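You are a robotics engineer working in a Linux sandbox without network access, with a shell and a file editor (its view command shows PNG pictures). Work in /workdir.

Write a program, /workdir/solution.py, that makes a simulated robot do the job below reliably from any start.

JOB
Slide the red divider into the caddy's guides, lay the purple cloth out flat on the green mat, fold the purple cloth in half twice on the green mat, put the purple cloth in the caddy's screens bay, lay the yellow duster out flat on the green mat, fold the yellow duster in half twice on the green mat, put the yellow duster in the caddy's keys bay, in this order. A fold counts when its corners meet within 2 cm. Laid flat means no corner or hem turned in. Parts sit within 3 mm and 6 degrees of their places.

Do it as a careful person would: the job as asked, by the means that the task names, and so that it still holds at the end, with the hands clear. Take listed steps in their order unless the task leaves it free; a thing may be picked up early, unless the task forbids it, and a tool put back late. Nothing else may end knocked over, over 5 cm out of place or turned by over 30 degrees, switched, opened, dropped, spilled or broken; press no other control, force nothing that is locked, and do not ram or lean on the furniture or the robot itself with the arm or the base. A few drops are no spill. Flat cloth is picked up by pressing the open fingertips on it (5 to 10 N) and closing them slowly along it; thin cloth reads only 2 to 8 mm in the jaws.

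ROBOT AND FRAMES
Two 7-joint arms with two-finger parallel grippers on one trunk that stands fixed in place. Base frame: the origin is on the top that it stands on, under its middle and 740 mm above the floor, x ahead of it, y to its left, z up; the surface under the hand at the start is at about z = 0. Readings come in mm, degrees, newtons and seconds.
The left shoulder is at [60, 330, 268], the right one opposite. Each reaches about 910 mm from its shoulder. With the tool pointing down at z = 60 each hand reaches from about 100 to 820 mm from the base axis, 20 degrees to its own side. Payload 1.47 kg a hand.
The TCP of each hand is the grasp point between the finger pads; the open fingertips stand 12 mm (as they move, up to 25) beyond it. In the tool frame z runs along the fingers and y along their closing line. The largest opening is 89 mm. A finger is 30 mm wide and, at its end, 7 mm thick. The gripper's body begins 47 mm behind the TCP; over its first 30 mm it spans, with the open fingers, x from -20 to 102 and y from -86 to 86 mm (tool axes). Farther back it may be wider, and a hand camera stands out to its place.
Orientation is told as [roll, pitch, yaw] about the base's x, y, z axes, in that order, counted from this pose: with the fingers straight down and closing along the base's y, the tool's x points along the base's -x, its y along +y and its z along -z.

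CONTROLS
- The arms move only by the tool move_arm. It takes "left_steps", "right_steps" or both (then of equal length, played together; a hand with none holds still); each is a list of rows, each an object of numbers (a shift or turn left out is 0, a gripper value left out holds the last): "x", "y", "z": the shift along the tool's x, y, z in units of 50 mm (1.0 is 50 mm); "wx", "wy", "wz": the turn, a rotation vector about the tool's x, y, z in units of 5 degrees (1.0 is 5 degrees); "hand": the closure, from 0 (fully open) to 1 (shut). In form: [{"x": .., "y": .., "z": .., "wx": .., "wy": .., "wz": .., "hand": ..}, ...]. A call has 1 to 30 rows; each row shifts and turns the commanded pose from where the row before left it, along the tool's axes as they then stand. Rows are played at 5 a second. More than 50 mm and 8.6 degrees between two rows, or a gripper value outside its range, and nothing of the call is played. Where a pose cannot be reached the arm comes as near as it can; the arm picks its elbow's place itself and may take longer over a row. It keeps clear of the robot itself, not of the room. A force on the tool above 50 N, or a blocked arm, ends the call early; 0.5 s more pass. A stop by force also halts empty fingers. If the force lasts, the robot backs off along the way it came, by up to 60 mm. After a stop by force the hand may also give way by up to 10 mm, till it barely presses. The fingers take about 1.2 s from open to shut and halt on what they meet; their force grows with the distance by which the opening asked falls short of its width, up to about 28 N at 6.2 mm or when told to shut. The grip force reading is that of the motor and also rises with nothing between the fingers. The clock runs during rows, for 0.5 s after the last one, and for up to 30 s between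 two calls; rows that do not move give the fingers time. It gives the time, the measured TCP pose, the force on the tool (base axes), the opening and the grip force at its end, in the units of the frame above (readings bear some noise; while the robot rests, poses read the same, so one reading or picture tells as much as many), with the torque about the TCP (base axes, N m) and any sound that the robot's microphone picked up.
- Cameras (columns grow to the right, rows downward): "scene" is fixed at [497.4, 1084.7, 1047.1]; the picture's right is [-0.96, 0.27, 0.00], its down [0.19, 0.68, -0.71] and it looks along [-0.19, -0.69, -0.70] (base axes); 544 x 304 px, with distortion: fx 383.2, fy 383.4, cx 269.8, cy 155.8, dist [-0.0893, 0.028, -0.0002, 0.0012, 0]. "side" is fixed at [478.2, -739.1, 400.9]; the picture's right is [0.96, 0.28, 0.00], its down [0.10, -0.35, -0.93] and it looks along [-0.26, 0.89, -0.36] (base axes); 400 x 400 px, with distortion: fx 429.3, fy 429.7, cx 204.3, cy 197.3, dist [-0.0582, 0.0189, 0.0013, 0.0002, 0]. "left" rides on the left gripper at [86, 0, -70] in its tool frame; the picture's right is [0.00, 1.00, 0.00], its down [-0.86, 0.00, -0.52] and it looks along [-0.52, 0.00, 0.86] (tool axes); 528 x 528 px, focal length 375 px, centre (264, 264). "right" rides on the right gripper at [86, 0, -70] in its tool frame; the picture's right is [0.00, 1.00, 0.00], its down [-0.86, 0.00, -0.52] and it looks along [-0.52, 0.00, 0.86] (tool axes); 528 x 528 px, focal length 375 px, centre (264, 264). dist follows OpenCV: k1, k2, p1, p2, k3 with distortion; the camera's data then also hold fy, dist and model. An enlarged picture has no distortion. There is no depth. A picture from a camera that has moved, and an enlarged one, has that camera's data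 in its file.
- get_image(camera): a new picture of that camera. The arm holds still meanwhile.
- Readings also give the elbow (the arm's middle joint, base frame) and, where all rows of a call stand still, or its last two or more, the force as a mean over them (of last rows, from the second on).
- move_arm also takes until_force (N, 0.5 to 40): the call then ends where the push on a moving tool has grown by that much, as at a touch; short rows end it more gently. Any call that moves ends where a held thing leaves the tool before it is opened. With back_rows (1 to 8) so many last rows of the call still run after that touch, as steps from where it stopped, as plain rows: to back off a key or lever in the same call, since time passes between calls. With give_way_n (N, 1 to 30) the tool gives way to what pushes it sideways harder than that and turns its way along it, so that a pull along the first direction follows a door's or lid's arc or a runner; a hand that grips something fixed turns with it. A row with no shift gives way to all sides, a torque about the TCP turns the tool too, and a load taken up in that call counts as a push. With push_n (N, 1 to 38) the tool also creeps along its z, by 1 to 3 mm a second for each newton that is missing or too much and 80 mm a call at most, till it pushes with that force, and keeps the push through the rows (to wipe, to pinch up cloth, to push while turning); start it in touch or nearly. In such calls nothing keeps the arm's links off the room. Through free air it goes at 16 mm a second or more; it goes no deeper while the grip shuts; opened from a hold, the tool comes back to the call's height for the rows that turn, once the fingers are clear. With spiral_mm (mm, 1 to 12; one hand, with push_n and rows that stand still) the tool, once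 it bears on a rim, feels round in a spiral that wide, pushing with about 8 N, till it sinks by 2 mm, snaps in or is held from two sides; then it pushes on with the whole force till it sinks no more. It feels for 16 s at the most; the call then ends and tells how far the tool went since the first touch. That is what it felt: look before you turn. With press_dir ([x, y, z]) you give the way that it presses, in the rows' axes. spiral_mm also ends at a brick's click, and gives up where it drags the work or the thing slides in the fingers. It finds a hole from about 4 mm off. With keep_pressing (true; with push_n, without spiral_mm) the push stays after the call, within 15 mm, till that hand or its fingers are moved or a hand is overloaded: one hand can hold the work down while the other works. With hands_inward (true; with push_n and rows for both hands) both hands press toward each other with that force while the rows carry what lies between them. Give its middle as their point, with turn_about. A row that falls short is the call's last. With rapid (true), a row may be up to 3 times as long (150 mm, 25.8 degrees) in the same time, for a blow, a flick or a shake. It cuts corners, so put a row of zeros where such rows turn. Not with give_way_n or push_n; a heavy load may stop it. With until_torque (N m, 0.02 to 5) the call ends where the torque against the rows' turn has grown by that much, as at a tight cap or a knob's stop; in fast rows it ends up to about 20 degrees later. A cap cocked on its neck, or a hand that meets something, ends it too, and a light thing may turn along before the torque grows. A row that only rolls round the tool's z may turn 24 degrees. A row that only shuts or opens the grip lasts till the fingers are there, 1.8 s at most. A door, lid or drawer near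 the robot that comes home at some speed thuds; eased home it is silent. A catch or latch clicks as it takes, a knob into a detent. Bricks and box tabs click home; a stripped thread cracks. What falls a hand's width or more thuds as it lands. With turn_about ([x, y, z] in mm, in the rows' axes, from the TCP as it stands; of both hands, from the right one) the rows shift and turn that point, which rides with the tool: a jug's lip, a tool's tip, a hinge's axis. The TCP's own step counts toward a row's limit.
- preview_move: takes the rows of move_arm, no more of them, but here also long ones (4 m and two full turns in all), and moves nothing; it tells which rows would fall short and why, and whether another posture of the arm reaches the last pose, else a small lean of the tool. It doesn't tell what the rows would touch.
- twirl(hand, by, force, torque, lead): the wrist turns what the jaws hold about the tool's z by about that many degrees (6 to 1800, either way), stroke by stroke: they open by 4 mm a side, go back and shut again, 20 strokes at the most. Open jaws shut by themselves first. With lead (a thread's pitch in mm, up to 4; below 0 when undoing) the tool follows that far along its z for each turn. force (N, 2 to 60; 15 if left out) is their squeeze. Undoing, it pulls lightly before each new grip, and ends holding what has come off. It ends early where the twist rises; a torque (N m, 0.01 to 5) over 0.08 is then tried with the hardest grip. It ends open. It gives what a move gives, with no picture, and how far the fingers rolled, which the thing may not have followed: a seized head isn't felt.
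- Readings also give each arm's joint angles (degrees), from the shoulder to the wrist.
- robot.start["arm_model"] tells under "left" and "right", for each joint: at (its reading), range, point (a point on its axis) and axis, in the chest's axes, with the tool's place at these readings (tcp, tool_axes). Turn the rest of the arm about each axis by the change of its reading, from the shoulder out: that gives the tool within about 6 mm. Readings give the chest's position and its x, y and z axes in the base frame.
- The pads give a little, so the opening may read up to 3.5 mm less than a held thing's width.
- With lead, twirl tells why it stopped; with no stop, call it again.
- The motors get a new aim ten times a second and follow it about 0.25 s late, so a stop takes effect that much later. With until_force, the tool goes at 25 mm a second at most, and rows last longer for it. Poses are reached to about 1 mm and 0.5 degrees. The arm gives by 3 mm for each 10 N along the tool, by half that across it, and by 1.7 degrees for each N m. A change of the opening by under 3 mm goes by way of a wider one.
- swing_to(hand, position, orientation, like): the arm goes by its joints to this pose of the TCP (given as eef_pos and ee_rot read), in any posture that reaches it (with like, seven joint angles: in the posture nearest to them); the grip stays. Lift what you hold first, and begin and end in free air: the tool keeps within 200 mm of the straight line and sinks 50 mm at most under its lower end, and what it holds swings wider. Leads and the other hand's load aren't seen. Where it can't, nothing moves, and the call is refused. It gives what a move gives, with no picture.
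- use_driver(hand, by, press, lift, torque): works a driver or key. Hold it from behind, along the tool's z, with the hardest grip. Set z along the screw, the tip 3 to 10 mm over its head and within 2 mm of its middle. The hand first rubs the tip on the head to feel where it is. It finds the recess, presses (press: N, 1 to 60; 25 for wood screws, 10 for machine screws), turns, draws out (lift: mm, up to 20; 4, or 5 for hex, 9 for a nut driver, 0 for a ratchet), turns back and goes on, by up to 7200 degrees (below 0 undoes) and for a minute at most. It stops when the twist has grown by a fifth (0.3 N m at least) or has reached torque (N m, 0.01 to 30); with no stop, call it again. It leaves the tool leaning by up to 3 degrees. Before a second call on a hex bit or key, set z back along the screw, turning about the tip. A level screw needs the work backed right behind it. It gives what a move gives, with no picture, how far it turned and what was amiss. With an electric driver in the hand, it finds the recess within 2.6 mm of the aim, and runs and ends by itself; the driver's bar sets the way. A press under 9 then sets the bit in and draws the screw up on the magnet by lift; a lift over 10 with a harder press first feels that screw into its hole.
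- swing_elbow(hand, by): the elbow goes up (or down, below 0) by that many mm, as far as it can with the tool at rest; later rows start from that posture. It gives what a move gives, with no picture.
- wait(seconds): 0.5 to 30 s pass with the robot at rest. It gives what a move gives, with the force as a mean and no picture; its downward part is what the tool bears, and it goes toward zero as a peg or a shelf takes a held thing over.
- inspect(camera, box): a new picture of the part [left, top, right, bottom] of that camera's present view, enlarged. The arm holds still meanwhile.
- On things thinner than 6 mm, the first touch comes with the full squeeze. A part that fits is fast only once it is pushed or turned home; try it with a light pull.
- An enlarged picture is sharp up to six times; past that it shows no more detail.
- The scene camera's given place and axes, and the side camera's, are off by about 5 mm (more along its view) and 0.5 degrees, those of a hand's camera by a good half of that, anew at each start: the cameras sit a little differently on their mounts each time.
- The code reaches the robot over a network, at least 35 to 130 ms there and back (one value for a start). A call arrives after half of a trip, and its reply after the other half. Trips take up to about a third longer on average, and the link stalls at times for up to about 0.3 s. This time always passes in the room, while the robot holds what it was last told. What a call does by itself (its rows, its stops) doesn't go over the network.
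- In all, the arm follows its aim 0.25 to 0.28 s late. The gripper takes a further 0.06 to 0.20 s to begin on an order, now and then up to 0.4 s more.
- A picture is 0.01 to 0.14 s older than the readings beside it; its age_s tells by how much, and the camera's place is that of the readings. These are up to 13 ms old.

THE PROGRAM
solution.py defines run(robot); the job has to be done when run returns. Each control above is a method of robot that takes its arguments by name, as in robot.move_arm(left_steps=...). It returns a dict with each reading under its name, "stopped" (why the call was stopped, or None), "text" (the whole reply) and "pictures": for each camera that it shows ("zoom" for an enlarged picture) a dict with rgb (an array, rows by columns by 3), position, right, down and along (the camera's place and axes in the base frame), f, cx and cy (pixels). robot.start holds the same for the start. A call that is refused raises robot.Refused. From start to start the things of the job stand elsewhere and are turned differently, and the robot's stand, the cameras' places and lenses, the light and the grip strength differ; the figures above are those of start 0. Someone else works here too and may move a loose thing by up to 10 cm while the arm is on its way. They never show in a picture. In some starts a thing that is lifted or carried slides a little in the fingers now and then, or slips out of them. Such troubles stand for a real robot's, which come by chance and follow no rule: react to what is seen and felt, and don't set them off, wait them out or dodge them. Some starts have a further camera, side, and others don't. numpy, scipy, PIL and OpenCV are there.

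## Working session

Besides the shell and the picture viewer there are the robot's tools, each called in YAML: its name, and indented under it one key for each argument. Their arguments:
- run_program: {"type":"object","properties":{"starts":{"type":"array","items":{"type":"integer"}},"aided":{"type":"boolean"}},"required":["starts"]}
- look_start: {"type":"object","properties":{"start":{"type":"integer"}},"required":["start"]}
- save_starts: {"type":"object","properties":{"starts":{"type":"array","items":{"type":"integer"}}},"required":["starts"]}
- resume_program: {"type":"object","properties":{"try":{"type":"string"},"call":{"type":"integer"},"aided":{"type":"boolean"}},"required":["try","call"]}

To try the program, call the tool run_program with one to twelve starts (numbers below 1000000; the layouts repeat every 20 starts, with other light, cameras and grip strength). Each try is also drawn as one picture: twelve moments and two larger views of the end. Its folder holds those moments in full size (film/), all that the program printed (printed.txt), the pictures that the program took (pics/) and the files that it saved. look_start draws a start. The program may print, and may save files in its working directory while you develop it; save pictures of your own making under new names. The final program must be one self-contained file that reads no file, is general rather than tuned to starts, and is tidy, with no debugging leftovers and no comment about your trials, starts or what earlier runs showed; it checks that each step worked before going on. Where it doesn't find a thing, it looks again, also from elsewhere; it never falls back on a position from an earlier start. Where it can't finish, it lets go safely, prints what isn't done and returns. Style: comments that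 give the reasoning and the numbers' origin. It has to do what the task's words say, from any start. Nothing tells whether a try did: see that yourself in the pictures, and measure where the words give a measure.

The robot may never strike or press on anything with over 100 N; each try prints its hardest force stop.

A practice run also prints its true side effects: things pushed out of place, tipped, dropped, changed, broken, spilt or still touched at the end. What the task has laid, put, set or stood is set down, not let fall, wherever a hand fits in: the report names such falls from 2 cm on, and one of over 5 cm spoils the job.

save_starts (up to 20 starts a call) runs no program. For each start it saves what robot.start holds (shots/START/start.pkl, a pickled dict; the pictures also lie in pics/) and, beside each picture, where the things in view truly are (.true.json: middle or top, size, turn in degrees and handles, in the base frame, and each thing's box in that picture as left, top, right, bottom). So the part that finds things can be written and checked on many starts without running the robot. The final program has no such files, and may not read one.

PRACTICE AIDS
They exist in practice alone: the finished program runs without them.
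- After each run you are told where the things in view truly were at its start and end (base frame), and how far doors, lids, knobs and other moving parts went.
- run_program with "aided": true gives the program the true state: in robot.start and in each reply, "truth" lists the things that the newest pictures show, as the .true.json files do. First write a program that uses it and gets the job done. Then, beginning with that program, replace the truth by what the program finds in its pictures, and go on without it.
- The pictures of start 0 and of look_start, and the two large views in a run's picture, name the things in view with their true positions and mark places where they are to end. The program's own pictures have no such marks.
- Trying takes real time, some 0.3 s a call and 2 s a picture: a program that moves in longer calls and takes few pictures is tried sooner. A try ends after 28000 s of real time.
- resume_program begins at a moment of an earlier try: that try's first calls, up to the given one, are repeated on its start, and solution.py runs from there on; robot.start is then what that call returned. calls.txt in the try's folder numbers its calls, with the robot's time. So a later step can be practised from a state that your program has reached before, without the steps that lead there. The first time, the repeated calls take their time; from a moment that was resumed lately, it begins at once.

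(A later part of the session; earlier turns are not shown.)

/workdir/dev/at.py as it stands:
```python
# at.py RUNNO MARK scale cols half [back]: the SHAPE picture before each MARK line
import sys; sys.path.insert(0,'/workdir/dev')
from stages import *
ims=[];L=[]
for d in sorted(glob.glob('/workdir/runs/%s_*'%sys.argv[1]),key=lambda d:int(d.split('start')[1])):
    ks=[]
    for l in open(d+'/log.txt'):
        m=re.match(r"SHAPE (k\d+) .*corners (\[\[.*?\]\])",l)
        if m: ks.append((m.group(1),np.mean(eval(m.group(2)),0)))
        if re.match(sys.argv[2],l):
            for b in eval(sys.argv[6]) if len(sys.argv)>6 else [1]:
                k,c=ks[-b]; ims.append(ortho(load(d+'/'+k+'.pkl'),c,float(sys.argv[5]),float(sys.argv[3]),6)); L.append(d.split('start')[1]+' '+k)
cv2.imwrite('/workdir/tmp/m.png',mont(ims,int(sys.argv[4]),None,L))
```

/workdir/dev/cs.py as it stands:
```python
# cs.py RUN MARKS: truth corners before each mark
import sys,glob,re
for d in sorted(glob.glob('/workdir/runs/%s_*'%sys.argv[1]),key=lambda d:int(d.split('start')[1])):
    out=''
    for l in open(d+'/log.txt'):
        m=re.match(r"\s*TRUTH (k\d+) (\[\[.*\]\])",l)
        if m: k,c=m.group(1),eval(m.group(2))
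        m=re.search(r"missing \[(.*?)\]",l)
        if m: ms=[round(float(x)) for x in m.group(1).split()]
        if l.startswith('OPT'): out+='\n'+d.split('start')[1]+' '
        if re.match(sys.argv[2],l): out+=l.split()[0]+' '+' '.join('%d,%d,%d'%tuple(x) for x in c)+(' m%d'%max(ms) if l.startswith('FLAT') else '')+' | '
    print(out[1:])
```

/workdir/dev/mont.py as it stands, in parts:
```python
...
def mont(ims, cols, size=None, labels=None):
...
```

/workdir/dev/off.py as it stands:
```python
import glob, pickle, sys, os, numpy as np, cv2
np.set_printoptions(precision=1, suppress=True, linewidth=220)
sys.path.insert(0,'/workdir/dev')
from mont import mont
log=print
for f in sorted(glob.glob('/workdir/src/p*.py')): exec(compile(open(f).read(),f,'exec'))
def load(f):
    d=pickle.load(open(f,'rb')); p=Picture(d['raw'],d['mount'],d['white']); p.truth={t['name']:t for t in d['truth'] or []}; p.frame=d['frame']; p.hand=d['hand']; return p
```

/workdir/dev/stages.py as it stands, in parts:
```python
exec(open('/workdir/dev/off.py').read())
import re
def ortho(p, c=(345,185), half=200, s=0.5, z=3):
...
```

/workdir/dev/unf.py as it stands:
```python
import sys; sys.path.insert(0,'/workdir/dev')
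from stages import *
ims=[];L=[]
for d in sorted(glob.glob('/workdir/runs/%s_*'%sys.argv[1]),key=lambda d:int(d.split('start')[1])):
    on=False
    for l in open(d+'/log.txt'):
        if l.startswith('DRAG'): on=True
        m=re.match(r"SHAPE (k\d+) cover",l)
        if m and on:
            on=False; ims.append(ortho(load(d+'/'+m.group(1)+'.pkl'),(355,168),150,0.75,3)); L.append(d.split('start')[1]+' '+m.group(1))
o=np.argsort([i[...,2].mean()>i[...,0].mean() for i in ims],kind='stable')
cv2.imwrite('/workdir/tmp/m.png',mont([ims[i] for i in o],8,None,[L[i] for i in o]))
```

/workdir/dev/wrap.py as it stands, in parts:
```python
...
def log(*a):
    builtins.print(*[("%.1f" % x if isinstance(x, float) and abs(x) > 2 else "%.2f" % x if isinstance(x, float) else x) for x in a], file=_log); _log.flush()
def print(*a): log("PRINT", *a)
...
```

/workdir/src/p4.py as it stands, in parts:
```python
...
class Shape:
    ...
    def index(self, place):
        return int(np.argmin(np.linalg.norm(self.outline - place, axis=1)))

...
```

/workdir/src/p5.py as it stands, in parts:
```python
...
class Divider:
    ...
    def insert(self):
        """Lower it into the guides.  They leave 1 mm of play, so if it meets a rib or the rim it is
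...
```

run_program:
  starts: [8,9,10,11,12,13,14,15,16,17,18,19]
  aided: true

```text
start 8: the program ran to its end; ended at 601 s after 272 calls; force stops 0; side effects: none; picture: runs/051_start8/film.png
truly, at the start (base frame, mm): red divider middle [296.0, -26.0, 34.0], turned -5.0 degrees; purple cloth middle [249.0, 497.0, 20.0], its own corners [[263.0, 506.0, 1.0], [242.0, 410.0, 1.0], [243.0, 420.0, 2.0], [193.0, 580.0, 1.0]], 21% lying open; green mat top [320.0, 190.0, 2.0], turned 90.0 degrees; caddy's screens bay top [240.0, -165.0, 4.0], turned -90.0 degrees; yellow duster middle [456.0, 494.0, 20.0], its own corners [[497.0, 484.0, 1.0], [463.0, 382.0, 1.0], [393.0, 466.0, 38.0], [493.0, 584.0, 1.0]], 28% lying open; caddy's keys bay top [420.0, -165.0, 4.0], turned -90.0 degrees; divider stand middle [296.0, -26.0, 11.0], turned -5.0 degrees; cleaning caddy middle [330.0, -165.0, 23.0], turned -90.0 degrees
truly, at the end (base frame, mm): red divider middle [330.0, -165.0, 33.0], turned 90.0 degrees; purple cloth middle [246.0, -159.0, 8.0], its own corners [[204.0, -86.0, 5.0], [184.0, -108.0, 8.0], [183.0, -104.0, 13.0], [178.0, -104.0, 5.0]], 26% lying open; green mat top [320.0, 190.0, 2.0], turned 90.0 degrees; caddy's screens bay top [240.0, -165.0, 4.0], turned -90.0 degrees; yellow duster middle [415.0, -168.0, 11.0], its own corners [[348.0, -232.0, 9.0], [374.0, -227.0, 31.0], [348.0, -204.0, 5.0], [379.0, -210.0, 16.0]], 27% lying open; caddy's keys bay top [420.0, -165.0, 4.0], turned -90.0 degrees; cleaning caddy middle [330.0, -165.0, 23.0], turned -90.0 degrees; divider stand middle [296.0, -26.0, 11.0], turned -4.0 degrees; lead plug middle [260.0, -408.0, 7.0], turned 0.0 degrees; lead plug middle [296.0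, -428.0, 7.0], turned 0.0 degrees; lead plug middle [188.0, -398.0, 7.0], turned 0.0 degrees

start 9: the program ran to its end; ended at 734 s after 325 calls; force stops 0; side effects: none; picture: runs/051_start9/film.png
truly, at the start (base frame, mm): red divider middle [292.0, -31.0, 34.0], turned 5.0 degrees; purple cloth middle [249.0, 497.0, 20.0], its own corners [[263.0, 506.0, 1.0], [242.0, 410.0, 1.0], [243.0, 420.0, 2.0], [193.0, 580.0, 1.0]], 21% lying open; green mat top [320.0, 190.0, 2.0], turned 90.0 degrees; caddy's screens bay top [240.0, -165.0, 4.0], turned -90.0 degrees; yellow duster middle [456.0, 494.0, 20.0], its own corners [[497.0, 484.0, 1.0], [463.0, 382.0, 1.0], [393.0, 466.0, 38.0], [493.0, 584.0, 1.0]], 28% lying open; caddy's keys bay top [420.0, -165.0, 4.0], turned -90.0 degrees; divider stand middle [292.0, -31.0, 11.0], turned 5.0 degrees; cleaning caddy middle [330.0, -165.0, 23.0], turned -90.0 degrees
truly, at the end (base frame, mm): red divider middle [331.0, -166.0, 33.0], turned 90.0 degrees; purple cloth middle [251.0, -151.0, 8.0], its own corners [[191.0, -97.0, 5.0], [199.0, -95.0, 13.0], [217.0, -78.0, 28.0], [217.0, -78.0, 25.0]], 27% lying open; green mat top [320.0, 190.0, 2.0], turned 90.0 degrees; caddy's screens bay top [241.0, -165.0, 4.0], turned -90.0 degrees; yellow duster middle [411.0, -175.0, 10.0], its own corners [[344.0, -207.0, 5.0], [348.0, -230.0, 7.0], [337.0, -229.0, 8.0], [351.0, -240.0, 9.0]], 25% lying open; caddy's keys bay top [421.0, -165.0, 4.0], turned -90.0 degrees; cleaning caddy middle [331.0, -165.0, 23.0], turned -90.0 degrees; divider stand middle [292.0, -32.0, 11.0], turned 5.0 degrees; lead plug middle [260.0, -408.0, 7.0], turned 0.0 degrees; lead plug middle [296.0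, -428.0, 7.0], turned 0.0 degrees

start 10: the program ran to its end; ended at 778 s after 340 calls; force stops 0; side effects: none; picture: runs/051_start10/film.png
truly, at the start (base frame, mm): red divider middle [285.0, -29.0, 34.0], turned -6.0 degrees; purple cloth middle [248.0, 497.0, 20.0], its own corners [[263.0, 506.0, 1.0], [242.0, 410.0, 1.0], [242.0, 420.0, 2.0], [193.0, 580.0, 1.0]], 21% lying open; green mat top [320.0, 190.0, 2.0], turned 90.0 degrees; caddy's screens bay top [240.0, -165.0, 4.0], turned -90.0 degrees; yellow duster middle [456.0, 494.0, 20.0], its own corners [[497.0, 484.0, 1.0], [463.0, 382.0, 1.0], [393.0, 466.0, 38.0], [493.0, 584.0, 1.0]], 28% lying open; caddy's keys bay top [420.0, -165.0, 4.0], turned -90.0 degrees; divider stand middle [285.0, -29.0, 11.0], turned -6.0 degrees; cleaning caddy middle [330.0, -165.0, 23.0], turned -90.0 degrees
truly, at the end (base frame, mm): red divider middle [330.0, -165.0, 33.0], turned 90.0 degrees; purple cloth middle [242.0, -156.0, 7.0], its own corners [[184.0, -93.0, 5.0], [182.0, -90.0, 10.0], [178.0, -102.0, 11.0], [179.0, -100.0, 5.0]], 25% lying open; green mat top [320.0, 190.0, 2.0], turned 90.0 degrees; caddy's screens bay top [240.0, -165.0, 4.0], turned -90.0 degrees; yellow duster middle [420.0, -115.0, 21.0], its own corners [[389.0, -178.0, 18.0], [342.0, -205.0, 5.0], [411.0, -17.0, 1.0], [435.0, -19.0, 1.0]], 38% lying open; caddy's keys bay top [420.0, -165.0, 4.0], turned -90.0 degrees; cleaning caddy middle [330.0, -165.0, 23.0], turned -90.0 degrees; divider stand middle [285.0, -29.0, 11.0], turned -6.0 degrees; lead plug middle [260.0, -408.0, 7.0], turned 0.0 degrees

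start 11: the program ran to its end; ended at 807 s after 350 calls; force stops 1, the hardest at 50 N; side effects: none; picture: runs/051_start11/film.png
truly, at the start (base frame, mm): red divider middle [230.0, -26.0, 34.0], turned -6.0 degrees; purple cloth middle [249.0, 497.0, 20.0], its own corners [[263.0, 506.0, 1.0], [242.0, 410.0, 1.0], [243.0, 420.0, 2.0], [193.0, 580.0, 1.0]], 21% lying open; green mat top [320.0, 190.0, 2.0], turned 90.0 degrees; caddy's screens bay top [240.0, -165.0, 4.0], turned -90.0 degrees; yellow duster middle [456.0, 494.0, 20.0], its own corners [[497.0, 484.0, 1.0], [463.0, 382.0, 1.0], [393.0, 466.0, 38.0], [493.0, 584.0, 1.0]], 28% lying open; divider stand middle [230.0, -26.0, 11.0], turned -6.0 degrees; cleaning caddy middle [330.0, -165.0, 23.0], turned -90.0 degrees
truly, at the end (base frame, mm): red divider middle [331.0, -166.0, 33.0], turned 91.0 degrees; purple cloth middle [244.0, -156.0, 7.0], its own corners [[191.0, -89.0, 5.0], [189.0, -88.0, 8.0], [190.0, -89.0, 13.0], [192.0, -95.0, 5.0]], 25% lying open; green mat top [320.0, 190.0, 2.0], turned 90.0 degrees; caddy's screens bay top [241.0, -167.0, 4.0], turned -89.0 degrees; yellow duster middle [414.0, -175.0, 13.0], its own corners [[374.0, -234.0, 8.0], [356.0, -238.0, 7.0], [350.0, -237.0, 14.0], [344.0, -200.0, 5.0]], 25% lying open; caddy's keys bay top [421.0, -165.0, 4.0], turned -89.0 degrees; cleaning caddy middle [331.0, -166.0, 23.0], turned -89.0 degrees; divider stand middle [230.0, -29.0, 11.0], turned -6.0 degrees; lead plug middle [260.0, -408.0, 7.0], turned 0.0 degrees; lead plug middle [296.0, -428.0, 7.0], turned 0.0 degrees

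start 12: the program ran to its end; ended at 738 s after 332 calls; force stops 0; side effects: none; picture: runs/051_start12/film.png
truly, at the start (base frame, mm): red divider middle [273.0, -20.0, 34.0], turned 2.0 degrees; purple cloth middle [249.0, 497.0, 20.0], its own corners [[263.0, 506.0, 1.0], [242.0, 410.0, 1.0], [243.0, 420.0, 2.0], [193.0, 580.0, 1.0]], 21% lying open; green mat top [320.0, 190.0, 2.0], turned 90.0 degrees; caddy's screens bay top [240.0, -165.0, 4.0], turned -90.0 degrees; yellow duster middle [456.0, 494.0, 20.0], its own corners [[497.0, 484.0, 1.0], [463.0, 382.0, 1.0], [393.0, 466.0, 38.0], [493.0, 584.0, 1.0]], 28% lying open; caddy's keys bay top [420.0, -165.0, 4.0], turned -90.0 degrees; divider stand middle [273.0, -20.0, 11.0], turned 2.0 degrees; cleaning caddy middle [330.0, -165.0, 23.0], turned -90.0 degrees
truly, at the end (base frame, mm): red divider middle [330.0, -167.0, 33.0], turned 90.0 degrees; purple cloth middle [240.0, -158.0, 8.0], its own corners [[175.0, -106.0, 5.0], [181.0, -107.0, 22.0], [191.0, -94.0, 9.0], [178.0, -97.0, 8.0]], 25% lying open; green mat top [320.0, 190.0, 2.0], turned 90.0 degrees; caddy's screens bay top [240.0, -166.0, 4.0], turned -90.0 degrees; yellow duster middle [416.0, -174.0, 9.0], its own corners [[389.0, -236.0, 6.0], [355.0, -236.0, 9.0], [352.0, -241.0, 11.0], [357.0, -221.0, 5.0]], 27% lying open; caddy's keys bay top [420.0, -166.0, 4.0], turned -90.0 degrees; cleaning caddy middle [330.0, -166.0, 23.0], turned -90.0 degrees; divider stand middle [273.0, -20.0, 11.0], turned 2.0 degrees; lead plug middle [260.0, -408.0, 7.0], turned 0.0 degrees; lead plug middle [296.0, -428.0, 7.0], turned 0.0 degrees; lead plug middle [188.0, -398.0, 7.0], turned 0.0 degrees

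start 13: the program ran to its end; ended at 742 s after 333 calls; force stops 0; side effects: none; picture: runs/051_start13/film.png
truly, at the start (base frame, mm): red divider middle [232.0, -31.0, 34.0], turned 3.0 degrees; purple cloth middle [249.0, 497.0, 20.0], its own corners [[263.0, 506.0, 1.0], [242.0, 410.0, 1.0], [243.0, 420.0, 2.0], [193.0, 580.0, 1.0]], 21% lying open; green mat top [320.0, 190.0, 2.0], turned 90.0 degrees; caddy's screens bay top [240.0, -165.0, 4.0], turned -90.0 degrees; yellow duster middle [456.0, 494.0, 20.0], its own corners [[497.0, 484.0, 1.0], [463.0, 382.0, 1.0], [393.0, 466.0, 38.0], [493.0, 584.0, 1.0]], 28% lying open; caddy's keys bay top [420.0, -165.0, 4.0], turned -90.0 degrees; cleaning caddy middle [330.0, -165.0, 23.0], turned -90.0 degrees; divider stand middle [232.0, -31.0, 11.0], turned 3.0 degrees
truly, at the end (base frame, mm): red divider middle [331.0, -165.0, 33.0], turned 91.0 degrees; purple cloth middle [239.0, -157.0, 7.0], its own corners [[187.0, -87.0, 5.0], [198.0, -94.0, 7.0], [174.0, -110.0, 13.0], [184.0, -94.0, 5.0]], 27% lying open; green mat top [320.0, 190.0, 2.0], turned 90.0 degrees; caddy's screens bay top [241.0, -165.0, 4.0], turned -90.0 degrees; yellow duster middle [411.0, -168.0, 16.0], its own corners [[334.0, -206.0, 8.0], [370.0, -202.0, 17.0], [349.0, -207.0, 5.0], [350.0, -197.0, 5.0]], 24% lying open; caddy's keys bay top [421.0, -165.0, 4.0], turned -90.0 degrees; cleaning caddy middle [331.0, -165.0, 23.0], turned -90.0 degrees; divider stand middle [232.0, -31.0, 11.0], turned 3.0 degrees; lead plug middle [260.0, -408.0, 7.0], turned 0.0 degrees; lead plug middle [296.0, -428.0, 7.0], turned 0.0 degrees

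start 14: the program ran to its end; ended at 712 s after 306 calls; force stops 0; side effects: none; picture: runs/051_start14/film.png
truly, at the start (base frame, mm): red divider middle [313.0, -27.0, 34.0], turned 0.0 degrees; purple cloth middle [249.0, 497.0, 20.0], its own corners [[263.0, 506.0, 1.0], [242.0, 410.0, 1.0], [243.0, 420.0, 2.0], [193.0, 580.0, 1.0]], 21% lying open; green mat top [320.0, 190.0, 2.0], turned 90.0 degrees; caddy's screens bay top [240.0, -165.0, 4.0], turned -90.0 degrees; yellow duster middle [456.0, 494.0, 20.0], its own corners [[497.0, 484.0, 1.0], [463.0, 382.0, 1.0], [393.0, 466.0, 38.0], [493.0, 584.0, 1.0]], 28% lying open; caddy's keys bay top [420.0, -165.0, 4.0], turned -90.0 degrees; divider stand middle [313.0, -27.0, 11.0], turned 0.0 degrees; cleaning caddy middle [330.0, -165.0, 23.0], turned -90.0 degrees
truly, at the end (base frame, mm): red divider middle [329.0, -165.0, 33.0], turned 90.0 degrees; purple cloth middle [236.0, -159.0, 8.0], its own corners [[173.0, -101.0, 5.0], [186.0, -93.0, 13.0], [168.0, -107.0, 11.0], [180.0, -97.0, 5.0]], 26% lying open; green mat top [320.0, 190.0, 2.0], turned 90.0 degrees; caddy's screens bay top [239.0, -165.0, 4.0], turned -90.0 degrees; yellow duster middle [418.0, -157.0, 7.0], its own corners [[361.0, -105.0, 26.0], [364.0, -92.0, 9.0], [361.0, -94.0, 8.0], [362.0, -95.0, 5.0]], 26% lying open; caddy's keys bay top [419.0, -165.0, 4.0], turned -90.0 degrees; cleaning caddy middle [329.0, -165.0, 23.0], turned -90.0 degrees; divider stand middle [313.0, -28.0, 11.0], turned 0.0 degrees; lead plug middle [260.0, -408.0, 7.0], turned 0.0 degrees; lead plug middle [296.0, -428.0, 7.0], turned 0.0 degrees; lead plug middle [188.0, -398.0, 7.0], turned 0.0 degrees

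start 15: the program ran to its end; ended at 667 s after 294 calls; force stops 0; side effects: none; picture: runs/051_start15/film.png
truly, at the start (base frame, mm): red divider middle [282.0, -28.0, 34.0], turned -3.0 degrees; purple cloth middle [249.0, 497.0, 20.0], its own corners [[263.0, 506.0, 1.0], [242.0, 410.0, 1.0], [243.0, 420.0, 2.0], [193.0, 580.0, 1.0]], 21% lying open; green mat top [320.0, 190.0, 2.0], turned 90.0 degrees; caddy's screens bay top [240.0, -165.0, 4.0], turned -90.0 degrees; yellow duster middle [456.0, 494.0, 20.0], its own corners [[497.0, 484.0, 1.0], [463.0, 382.0, 1.0], [393.0, 466.0, 38.0], [493.0, 584.0, 1.0]], 28% lying open; caddy's keys bay top [420.0, -165.0, 4.0], turned -90.0 degrees; divider stand middle [282.0, -28.0, 11.0], turned -3.0 degrees; cleaning caddy middle [330.0, -165.0, 23.0], turned -90.0 degrees
truly, at the end (base frame, mm): red divider middle [330.0, -165.0, 33.0], turned 90.0 degrees; purple cloth middle [240.0, -156.0, 8.0], its own corners [[179.0, -98.0, 6.0], [187.0, -98.0, 15.0], [163.0, -119.0, 5.0], [183.0, -88.0, 10.0]], 28% lying open; green mat top [320.0, 190.0, 2.0], turned 90.0 degrees; caddy's screens bay top [240.0, -164.0, 4.0], turned -90.0 degrees; yellow duster middle [410.0, -171.0, 11.0], its own corners [[345.0, -207.0, 5.0], [358.0, -222.0, 5.0], [339.0, -222.0, 5.0], [348.0, -213.0, 26.0]], 26% lying open; caddy's keys bay top [420.0, -164.0, 4.0], turned -90.0 degrees; cleaning caddy middle [330.0, -164.0, 23.0], turned -90.0 degrees; divider stand middle [282.0, -31.0, 11.0], turned -3.0 degrees; lead plug middle [260.0, -408.0, 7.0], turned 0.0 degrees; lead plug middle [296.0, -428.0, 7.0], turned 0.0 degrees

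start 16: the program ran to its end; ended at 843 s after 364 calls; force stops 0; side effects: none; picture: runs/051_start16/film.png
truly, at the start (base frame, mm): red divider middle [293.0, -24.0, 34.0], turned 4.0 degrees; purple cloth middle [248.0, 497.0, 20.0], its own corners [[263.0, 506.0, 1.0], [242.0, 410.0, 1.0], [242.0, 420.0, 2.0], [193.0, 580.0, 1.0]], 21% lying open; green mat top [320.0, 190.0, 2.0], turned 90.0 degrees; caddy's screens bay top [240.0, -165.0, 4.0], turned -90.0 degrees; yellow duster middle [456.0, 494.0, 20.0], its own corners [[497.0, 484.0, 1.0], [463.0, 382.0, 1.0], [393.0, 466.0, 38.0], [493.0, 584.0, 1.0]], 28% lying open; caddy's keys bay top [420.0, -165.0, 4.0], turned -90.0 degrees; divider stand middle [293.0, -24.0, 11.0], turned 4.0 degrees; cleaning caddy middle [330.0, -165.0, 23.0], turned -90.0 degrees
truly, at the end (base frame, mm): red divider middle [330.0, -165.0, 33.0], turned 91.0 degrees; purple cloth middle [238.0, -157.0, 8.0], its own corners [[176.0, -109.0, 17.0], [180.0, -97.0, 8.0], [179.0, -92.0, 9.0], [186.0, -91.0, 13.0]], 25% lying open; green mat top [320.0, 190.0, 2.0], turned 90.0 degrees; caddy's screens bay top [240.0, -165.0, 4.0], turned -90.0 degrees; yellow duster middle [416.0, -171.0, 12.0], its own corners [[370.0, -242.0, 21.0], [384.0, -235.0, 13.0], [370.0, -213.0, 5.0], [370.0, -217.0, 5.0]], 24% lying open; caddy's keys bay top [420.0, -165.0, 4.0], turned -90.0 degrees; cleaning caddy middle [330.0, -165.0, 23.0], turned -90.0 degrees; divider stand middle [293.0, -24.0, 11.0], turned 4.0 degrees; lead plug middle [260.0, -408.0, 7.0], turned 0.0 degrees; lead plug middle [296.0, -428.0, 7.0], turned 0.0 degrees

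start 17: the program ran to its end; ended at 409 s after 190 calls; force stops 0; side effects: none; picture: runs/051_start17/film.png
truly, at the start (base frame, mm): red divider middle [323.0, -24.0, 34.0], turned -1.0 degrees; purple cloth middle [249.0, 497.0, 20.0], its own corners [[263.0, 506.0, 1.0], [242.0, 410.0, 1.0], [243.0, 420.0, 2.0], [193.0, 580.0, 1.0]], 21% lying open; green mat top [320.0, 190.0, 2.0], turned 90.0 degrees; caddy's screens bay top [240.0, -165.0, 4.0], turned -90.0 degrees; yellow duster middle [456.0, 494.0, 20.0], its own corners [[497.0, 484.0, 1.0], [463.0, 382.0, 1.0], [393.0, 466.0, 38.0], [493.0, 584.0, 1.0]], 28% lying open; caddy's keys bay top [420.0, -165.0, 4.0], turned -90.0 degrees; divider stand middle [323.0, -24.0, 11.0], turned -1.0 degrees; cleaning caddy middle [330.0, -165.0, 23.0], turned -90.0 degrees
truly, at the end (base frame, mm): red divider middle [330.0, -166.0, 33.0], turned 90.0 degrees; purple cloth middle [343.0, 173.0, 3.0], its own corners [[472.0, 46.0, 3.0], [471.0, 296.0, 3.0], [220.0, 305.0, 6.0], [226.0, 66.0, 12.0]], 98% lying open; green mat top [320.0, 190.0, 2.0], turned 90.0 degrees; caddy's screens bay top [240.0, -165.0, 4.0], turned -90.0 degrees; yellow duster middle [456.0, 494.0, 20.0], its own corners [[497.0, 484.0, 1.0], [463.0, 382.0, 1.0], [393.0, 466.0, 38.0], [493.0, 584.0, 1.0]], 28% lying open; caddy's keys bay top [420.0, -165.0, 4.0], turned -90.0 degrees; cleaning caddy middle [330.0, -165.0, 23.0], turned -90.0 degrees; divider stand middle [323.0, -24.0, 11.0], turned 0.0 degrees; lead plug middle [260.0, -408.0, 7.0], turned 0.0 degrees; lead plug middle [296.0, -428.0, 7.0], turned 0.0 degrees; lead plug middle [188.0, -398.0, 7.0], turned 0.0 degrees; lead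 plug middle [224.0, -448.0, 7.0], turned 0.0 degrees

start 18: the program ran to its end; ended at 689 s after 298 calls; force stops 0; side effects: none; picture: runs/051_start18/film.png
truly, at the start (base frame, mm): red divider middle [259.0, -27.0, 34.0], turned 0.0 degrees; purple cloth middle [249.0, 497.0, 20.0], its own corners [[263.0, 506.0, 1.0], [242.0, 410.0, 1.0], [243.0, 420.0, 2.0], [193.0, 580.0, 1.0]], 21% lying open; green mat top [320.0, 190.0, 2.0], turned 90.0 degrees; caddy's screens bay top [240.0, -165.0, 4.0], turned -90.0 degrees; yellow duster middle [456.0, 494.0, 20.0], its own corners [[497.0, 484.0, 1.0], [463.0, 382.0, 1.0], [393.0, 466.0, 38.0], [493.0, 584.0, 1.0]], 28% lying open; caddy's keys bay top [420.0, -165.0, 4.0], turned -90.0 degrees; divider stand middle [259.0, -27.0, 11.0], turned 0.0 degrees; cleaning caddy middle [330.0, -165.0, 23.0], turned -90.0 degrees
truly, at the end (base frame, mm): red divider middle [331.0, -168.0, 33.0], turned 89.0 degrees; purple cloth middle [240.0, -156.0, 7.0], its own corners [[177.0, -89.0, 5.0], [198.0, -88.0, 12.0], [184.0, -103.0, 12.0], [176.0, -90.0, 5.0]], 27% lying open; green mat top [320.0, 190.0, 2.0], turned 90.0 degrees; caddy's screens bay top [241.0, -167.0, 4.0], turned -91.0 degrees; yellow duster middle [419.0, -150.0, 8.0], its own corners [[380.0, -92.0, 14.0], [359.0, -97.0, 15.0], [354.0, -95.0, 5.0], [361.0, -100.0, 25.0]], 25% lying open; caddy's keys bay top [421.0, -169.0, 4.0], turned -91.0 degrees; cleaning caddy middle [331.0, -168.0, 23.0], turned -91.0 degrees; divider stand middle [259.0, -26.0, 11.0], turned 1.0 degrees; lead plug middle [260.0, -408.0, 7.0], turned 0.0 degrees; lead plug middle [296.0, -428.0, 7.0], turned 0.0 degrees; lead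 plug middle [188.0, -398.0, 7.0], turned 0.0 degrees

start 19: the program ran to its end; ended at 709 s after 317 calls; force stops 0; side effects: none; picture: runs/051_start19/film.png
truly, at the start (base frame, mm): red divider middle [247.0, -29.0, 34.0], turned 1.0 degrees; purple cloth middle [248.0, 497.0, 20.0], its own corners [[263.0, 506.0, 1.0], [242.0, 410.0, 1.0], [242.0, 420.0, 2.0], [193.0, 580.0, 1.0]], 21% lying open; green mat top [320.0, 190.0, 2.0], turned 90.0 degrees; caddy's screens bay top [240.0, -165.0, 4.0], turned -90.0 degrees; yellow duster middle [456.0, 494.0, 20.0], its own corners [[497.0, 484.0, 1.0], [463.0, 382.0, 1.0], [393.0, 466.0, 38.0], [493.0, 584.0, 1.0]], 28% lying open; caddy's keys bay top [420.0, -165.0, 4.0], turned -90.0 degrees; divider stand middle [247.0, -29.0, 11.0], turned 1.0 degrees; cleaning caddy middle [330.0, -165.0, 23.0], turned -90.0 degrees
truly, at the end (base frame, mm): red divider middle [329.0, -165.0, 33.0], turned 90.0 degrees; purple cloth middle [236.0, -155.0, 7.0], its own corners [[180.0, -91.0, 5.0], [176.0, -91.0, 16.0], [167.0, -111.0, 12.0], [179.0, -94.0, 5.0]], 27% lying open; green mat top [320.0, 190.0, 2.0], turned 90.0 degrees; caddy's screens bay top [239.0, -165.0, 4.0], turned -90.0 degrees; yellow duster middle [417.0, -171.0, 11.0], its own corners [[349.0, -222.0, 14.0], [361.0, -198.0, 8.0], [368.0, -235.0, 5.0], [361.0, -203.0, 5.0]], 26% lying open; caddy's keys bay top [419.0, -165.0, 4.0], turned -90.0 degrees; cleaning caddy middle [329.0, -165.0, 23.0], turned -90.0 degrees; divider stand middle [247.0, -29.0, 11.0], turned 1.0 degrees; lead plug middle [260.0, -408.0, 7.0], turned 0.0 degrees; lead plug middle [296.0, -428.0, 7.0], turned 0.0 degrees; lead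 plug middle [188.0, -398.0, 7.0], turned 0.0 degrees
```

```bash
cd /workdir; python3 dev/sum.py 051; python3 dev/unf.py 051
```

```text
8 C s p 105 26.0 0 0 D S220 S225 FLAT !#81 F1:19 lack11 (33) i i i F2:25 (51) ST:31 | 100 26.0 1 1 D S321 part S192 S215 sm i i S208 i i i FLAT S211 F1:24 lack14 (42) i i i F2:28 f-0.5 (45) ST:43 | T1417
9 C s p 70 21.0 1 0 D S335 part S208 S214 S196 i i i FLAT S209 F1:11 lack14 (33) i i i F2:21 (44) ST:39 | 115 26.0 0 1 D S323 part S189 S218 sm i i S212 i i i sm i FLAT F1:15 lack18 (39) i i i F2:24 f-0.47 (47) ST:33 | T1776
10 C s p 90 21.0 0 0 D S335 part D !#91 x x x D S326 part S177 S183 S204 i i i FLAT F1:1 lack13 (12) i i i F2:10 (31) ST:12 | 85 21.0 1 0 D S335 part S207 S216 FLAT S211 F1:23 lack49 (110) i i i F2:100 (194) ST:207 | T2019
11 C s p p p p 105 21.0 1 0 D S335 part S216 S223 sm i i i i FLAT S209 F1:7 lack21 (18) i i i F2:15 (23) ST:10 | 100 21.0 0 1 D S324 part S211 S207 sm i i i i !#253 S187 i i !#267 i sm i i i FLAT F1:19 lack17 (31) i i i F2:28 f-0.55 (43) ST:45 | T1882
12 C s p p p 70 26.0 0 0 D S206 S217 sm i S207 i i i sm FLAT F1:22 lack12 (29) i i i F2:24 (44) ST:20 | 115 21.0 1 1 D S322 part S187 S212 sm i i i S185 i i i sm i FLAT S210 F1:15 lack22 (34) i i i F2:30 f0.39 (44) ST:37 | T1824
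13 C s p p p p 90 26.0 1 0 D S335 part !#97 S206 S220 FLAT S211 F1:3 lack14 (35) i i i F2:11 (59) ST:29 | 85 26.0 0 1 D S320 part S185 S200 S212 i i i S177 i i i FLAT F1:34 lack23 (44) i i i F2:47 f-0.52 (39) f-0.62 (38) f-0.47 (39) ST:37 | T1856
14 C s p 105 26.0 0 0 D S335 part S219 S225 FLAT F1:15 lack15 (27) i i i F2:29 (37) ST:22 | 100 26.0 1 0 D S335 part !#203 S198 S213 sm i S197 i i i FLAT S213 F1:19 lack17 (29) i i i F2:18 (44) ST:23 | T1736
15 C s p 70 21.0 1 0 D x S335 part S218 S225 FLAT S207 F1:17 lack7 (29) i i i F2:35 (49) ST:37 | 115 26.0 0 1 D S325 part S192 S209 S199 i i i sm i FLAT F1:16 lack14 (41) i i i F2:25 f-0.35 (38) ST:24 | T1716
16 C s p p p p 90 21.0 0 0 D S335 part S212 S220 S199 i i i FLAT F1:14 lack11 (15) i i i F2:14 (34) ST:20 | 85 21.0 1 1 D S322 part S197 S216 S219 i i i S209 i i i sm i FLAT S211 F1:4 lack14 (17) i i i F2:5 f-0.08 (25) ST:33 | T2095
17 C s p p p 105 21.0 1 0 D x S335 part S208 S220 S195 i i !#135 i sm i S205 i i i sm i i i EXC T804
18 C s p 70 26.0 0 0 D S218 S227 FLAT F1:7 lack12 (21) i i i F2:10 (39) ST:22 | 115 21.0 1 0 D S319 part S193 S217 sm i i i i S201 i i i sm i FLAT S210 F1:21 lack14 (32) i i i F2:29 (41) ST:27 | T1721
19 C s p 90 26.0 1 0 D S335 part S220 S226 FLAT !#100 S209 F1:4 lack18 (17) i i i F2:14 (50) ST:24 | 85 26.0 0 1 D S320 part S204 S216 S213 i i i S211 i i i FLAT F1:10 lack14 (28) i i i F2:13 f-0.31 (33) ST:37 | T1890
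```

View /workdir/tmp/m.png

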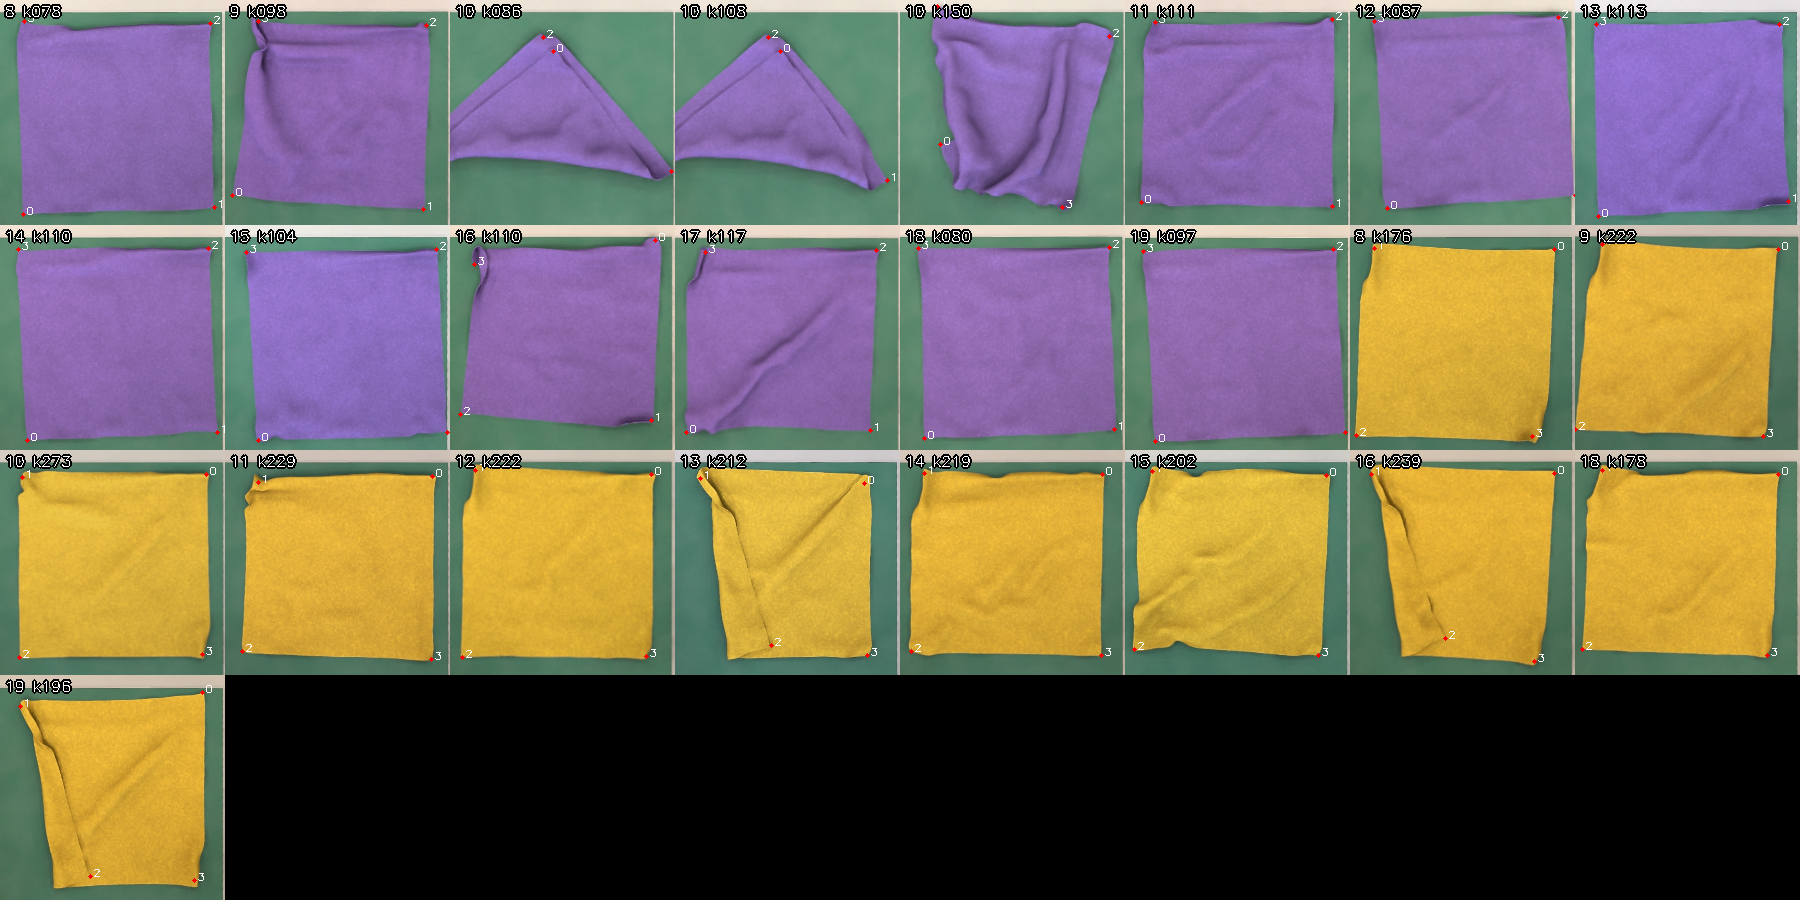

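```bash
cd /workdir && cat > tmp/z2.py <<'E'
import sys; sys.path.insert(0,'/workdir/dev')
from stages import *
ims=[];L=[]
for s,k in ((8,176),(9,222),(12,222),(14,219),(18,178)):
    d='runs/051_start%d'%s
    ks=re.findall(r"SHAPE (k\d+) cover",open(d+'/log.txt').read()); i=ks.index('k%03d'%k)
    for k in ks[i:i+2]:
        ims.append(ortho(load(d+'/'+k+'.pkl'),(450,270),55,2.7,4)); L.append('%d %s'%(s,k))
o=[0,2,4,6,8,1,3,5,7,9]
cv2.imwrite('/workdir/tmp/m2.png',mont([ims[i] for i in o],5,None,[L[i] for i in o]))
E
python3 tmp/z2.py; python3 dev/cs.py 051 "FLAT|FOLD1" | sed 's/FLAT //; s/FOLD1 //'; python3 dev/at.py 051 "FOLD1" 0.8 8 140
```

```text
8 219,287,3 229,32,3 474,37,3 477,286,11 m4 | 337,322,3 331,71,11 330,56,13 338,303,3 | 
8 232,311,3 474,292,21 471,41,12 233,57,17 m8 | 328,321,3 325,316,3 324,61,3 340,69,19 | 
9 472,287,12 487,43,5 238,28,15 224,280,3 m4 | 329,318,3 329,64,10 334,66,20 333,316,5 | 
9 474,41,4 224,50,13 222,304,4 475,292,10 m7 | 326,61,7 337,67,16 327,318,11 327,316,3 | 
10 218,283,3 220,35,3 468,38,3 473,283,3 m5 | 327,310,3 326,62,8 327,61,8 328,311,3 | 
10 473,43,3 468,288,5 228,292,3 232,48,3 m8 | 366,60,3 327,307,3 340,315,18 345,70,6 | 
11 235,296,3 230,42,8 479,42,3 480,283,10 m6 | 326,319,3 326,64,15 328,61,13 326,312,3 | 
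11 225,43,14 229,294,9 476,288,3 471,43,9 m8 | 336,65,19 330,315,14 325,319,5 325,67,3 | 
12 467,294,14 469,39,13 231,43,16 222,293,9 m9 | 325,317,3 327,61,3 341,67,20 326,317,6 | 
12 231,33,13 225,280,6 475,287,4 472,38,16 m7 | 335,62,15 328,312,10 323,317,3 326,62,3 | 
13 217,287,3 236,33,13 473,45,3 473,290,7 m6 | 326,317,3 332,64,14 331,64,11 325,315,3 | 
13 464,276,5 226,293,3 222,40,3 476,47,3 m9 | 338,297,7 355,267,3 329,80,5 328,65,12 | 
14 218,282,3 229,28,3 474,40,3 473,293,5 m4 | 325,308,3 342,54,4 334,62,15 325,314,3 | 
14 468,32,15 229,35,13 218,284,9 466,286,15 m9 | 323,61,3 333,69,18 328,316,14 326,318,3 | 
15 218,274,4 229,22,3 473,36,3 468,289,9 m6 | 326,311,4 340,59,12 349,74,10 326,325,4 | 
15 475,35,11 230,36,12 220,287,3 470,287,13 m6 | 326,62,3 332,71,16 327,324,3 326,319,4 | 
16 473,50,8 476,292,3 220,300,3 222,47,17 m2 | 329,61,6 326,312,6 327,316,7 331,64,20 | 
16 471,289,15 226,287,3 226,36,3 480,38,3 m6 | 329,322,3 332,319,5 328,68,11 329,66,11 | 
17 
18 220,286,3 233,32,9 475,39,3 474,293,7 m4 | 327,320,3 331,67,14 328,62,10 326,319,3 | 
18 232,31,15 222,277,13 468,290,14 471,38,15 m8 | 338,62,20 330,307,17 325,319,3 325,61,3 | 
19 217,278,3 229,24,3 472,40,3 470,293,8 m3 | 321,311,3 329,57,12 329,61,10 322,315,3 | 
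19 473,294,10 224,291,3 217,42,3 469,42,3 m8 | 327,322,3 329,312,6 330,63,8 326,66,11 | 
```

View /workdir/tmp/m2.png

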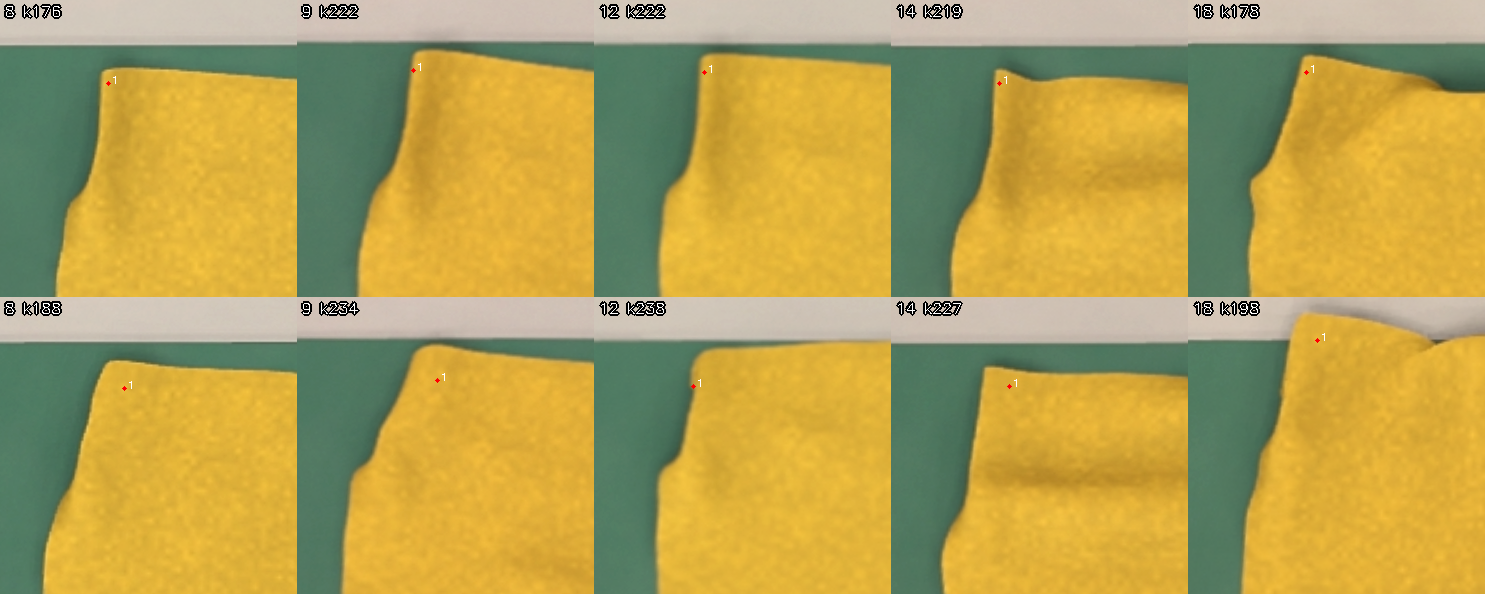

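View /workdir/tmp/m.png

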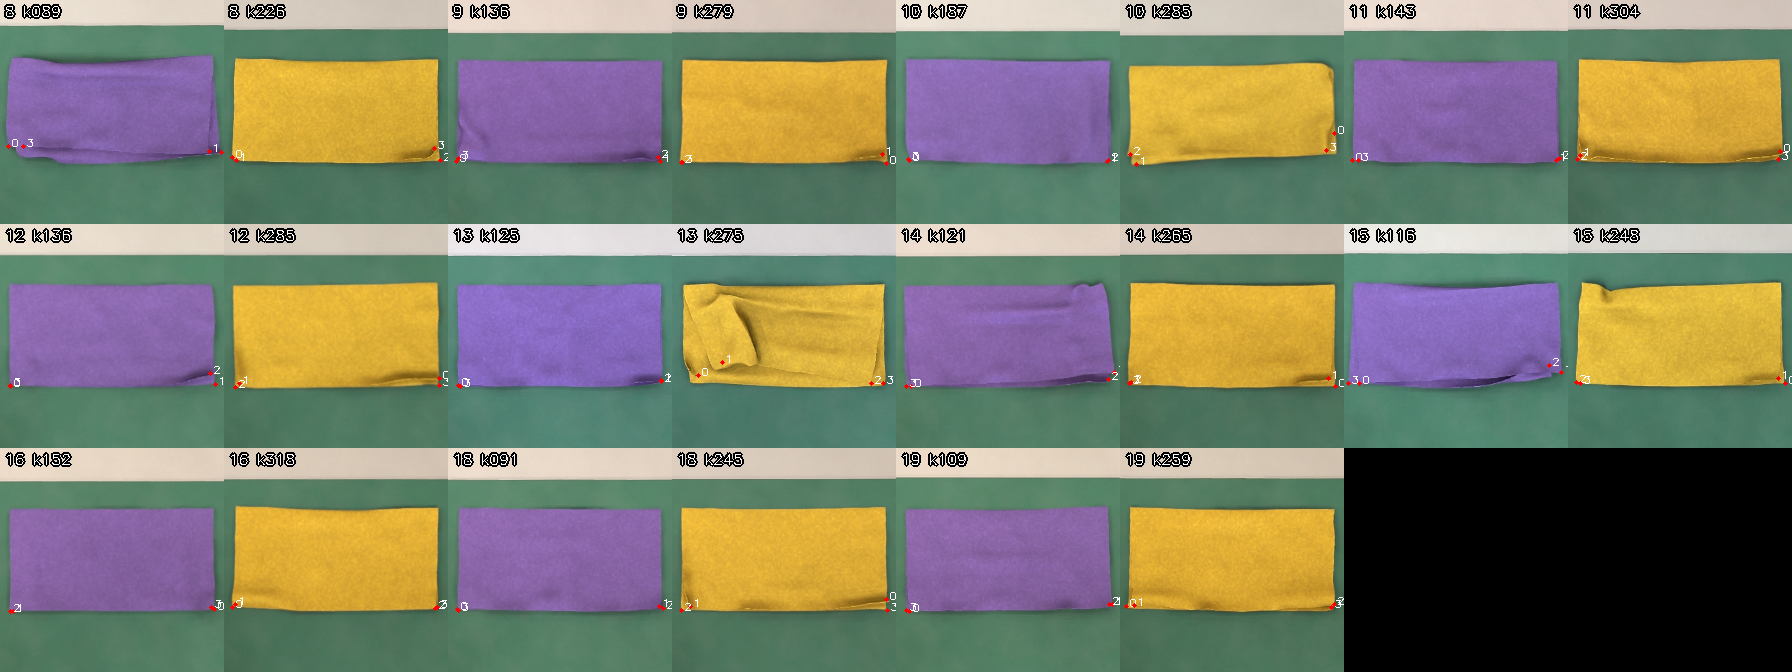

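```bash
cd /workdir && cat > dev/tk.py <<'E'
import sys,glob,re,numpy as np,itertools
def spread(c):
    c=np.array(c,float); return max(np.linalg.norm(a-b) for a,b in itertools.combinations(c,2))
for r in sys.argv[1:]:
  for d in sorted(glob.glob('/workdir/runs/%s_*'%r),key=lambda d:int(d.split('start')[1])):
    out=[];on=False
    for l in open(d+'/log.txt'):
        m=re.match(r"\s*TRUTH k\d+ (\[\[.*\]\])",l)
        if m: c=np.array(eval(m.group(1)))
        if l.startswith('FLAT'): on=True
        if on and l.startswith('TAKE'): out.append('%d:%s'%(float(l.split()[1]),'/'.join('%.1f'%g for g in eval(l[l.index('{'):]).values())))
        if l.startswith('FOLD1'): out.append('F1')
        if l.startswith('FOLD2') or l.startswith('STOWED'): out.append('%s=%d(%d)'%(l[0],spread(c),spread(c[:,:2])))
        if l.startswith('STOWED'): on=False; out.append('|')
    print(d.split('start')[1],*out)
E
python3 dev/tk.py 048 051; python3 dev/at.py 051 "FOLD2|STOWED" 1.0 10 90
```

```text
0 32:2.1/2.3 F1 25:1.8 F=56(56) 23:3.8 S=58(58) | 32:1.4/1.5 F1 30:3.9 F=21(19) 23:3.2 S=13(7) |
1 32:2.2/2.1 F1 25:2.7 F=25(20) 23:4.1 S=23(22) | 32:2.0/2.3 F1 34:2.3 F=37(37) 23:2.5 S=45(42) |
2 32:2.0/2.0 F1 25:10.0 F=160(160) 23:1.5 S=282(282) | 32:2.1/2.0 F1 34:2.6 F=36(35) 23:2.7 S=34(34) |
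3 32:1.9/1.8 F1 30:4.2 F=15(15) 23:3.0 S=17(12) |
4 32:2.1/2.3 F1 30:3.9 F=16(10) 23:3.3 S=22(15) | 32:2.0/2.0 F1 28:4.3 F=23(20) 23:4.1 S=15(10) |
5 32:1.9/1.8 F1 30:10.1 F=164(164) 23:2.1 S=221(220) |
6 32:2.0/2.0 F1 34:3.9 F=14(13) 23:3.1 S=14(6) | 32:2.0/1.8 F1 28:7.2 F=38(38) 23:3.3 S=37(37) |
7
8 32:1.9/1.9 F1 34:3.5 F=16(16) 23:3.4 S=25(23) | 32:1.9/2.1 F1 25:3.2 F=68(67) 23:4.5 S=14(8) |
9 32:2.0/2.1 F1 28:5.0 F=15(11) 23:4.1 S=14(5) | 32:2.3/1.9 F1 25:2.0 F=26(25) 23:2.6 S=28(27) |
10 32:1.9/1.7 F1 28:2.3 F=36(36) 23:4.4 S=23(22) | 32:1.8/1.9 F1 30:8.7 F=165(165)
11
8 32:2.0/2.0 F1 35:2.4 F=25(25) 23:2.6 S=31(31) | 32:1.7/2.0 F1 35:3.8 F=28(22) 23:3.0 S=43(38) |
9 32:1.9/2.4 F1 35:3.1 F=21(20) 23:1.9 S=39(32) | 32:2.3/2.0 F1 35:4.3 F=24(19) 23:2.8 S=33(33) |
10 32:2.0/2.1 F1 35:2.6 F=10(10) 23:2.9 S=12(12) | 32:2.1/2.1 F1 35:9.6 43:8.1 38:8.7 F=100(100) 23:3.7 S=207(207) |
11 32:1.9/2.3 F1 35:4.9 F=15(15) 23:2.9 S=10(7) | 32:2.0/2.4 F1 35:3.5 F=28(28) 23:3.7 S=45(45) |
12 32:1.9/2.3 F1 35:4.3 F=24(23) 23:3.4 S=20(20) | 32:1.8/1.9 F1 35:8.6 43:2.5 F=30(30) 23:3.2 S=37(37) |
13 32:1.9/2.1 F1 35:4.5 F=11(7) 23:3.4 S=29(28) | 32:2.2/2.0 F1 35:2.4 F=47(47) 23:2.4 S=37(36) |
14 32:2.2/2.3 F1 35:3.0 F=29(29) 23:3.0 S=22(22) | 32:1.9/2.4 F1 35:2.2 F=18(7) 23:3.1 S=23(13) |
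15 32:2.0/2.1 F1 35:3.4 F=35(33) 23:3.2 S=37(36) | 32:2.0/2.1 F1 35:3.3 F=25(18) 23:2.7 S=24(19) |
16 32:1.8/1.8 F1 35:3.0 F=14(13) 23:2.3 S=20(20) | 32:1.9/2.4 F1 35:3.8 F=5(4) 23:3.1 S=33(29) |
17
18 32:2.1/2.1 F1 35:3.9 F=10(10) 23:2.7 S=22(21) | 32:2.0/2.1 F1 35:4.0 F=29(28) 23:10.0 31:8.2 26:3.1 S=27(26) |
19 32:2.3/2.4 F1 35:3.9 F=14(12) 23:2.9 S=24(23) | 32:1.9/2.1 F1 35:3.5 F=13(12) 23:8.9 31:8.0 26:3.2 S=37(37) |
```

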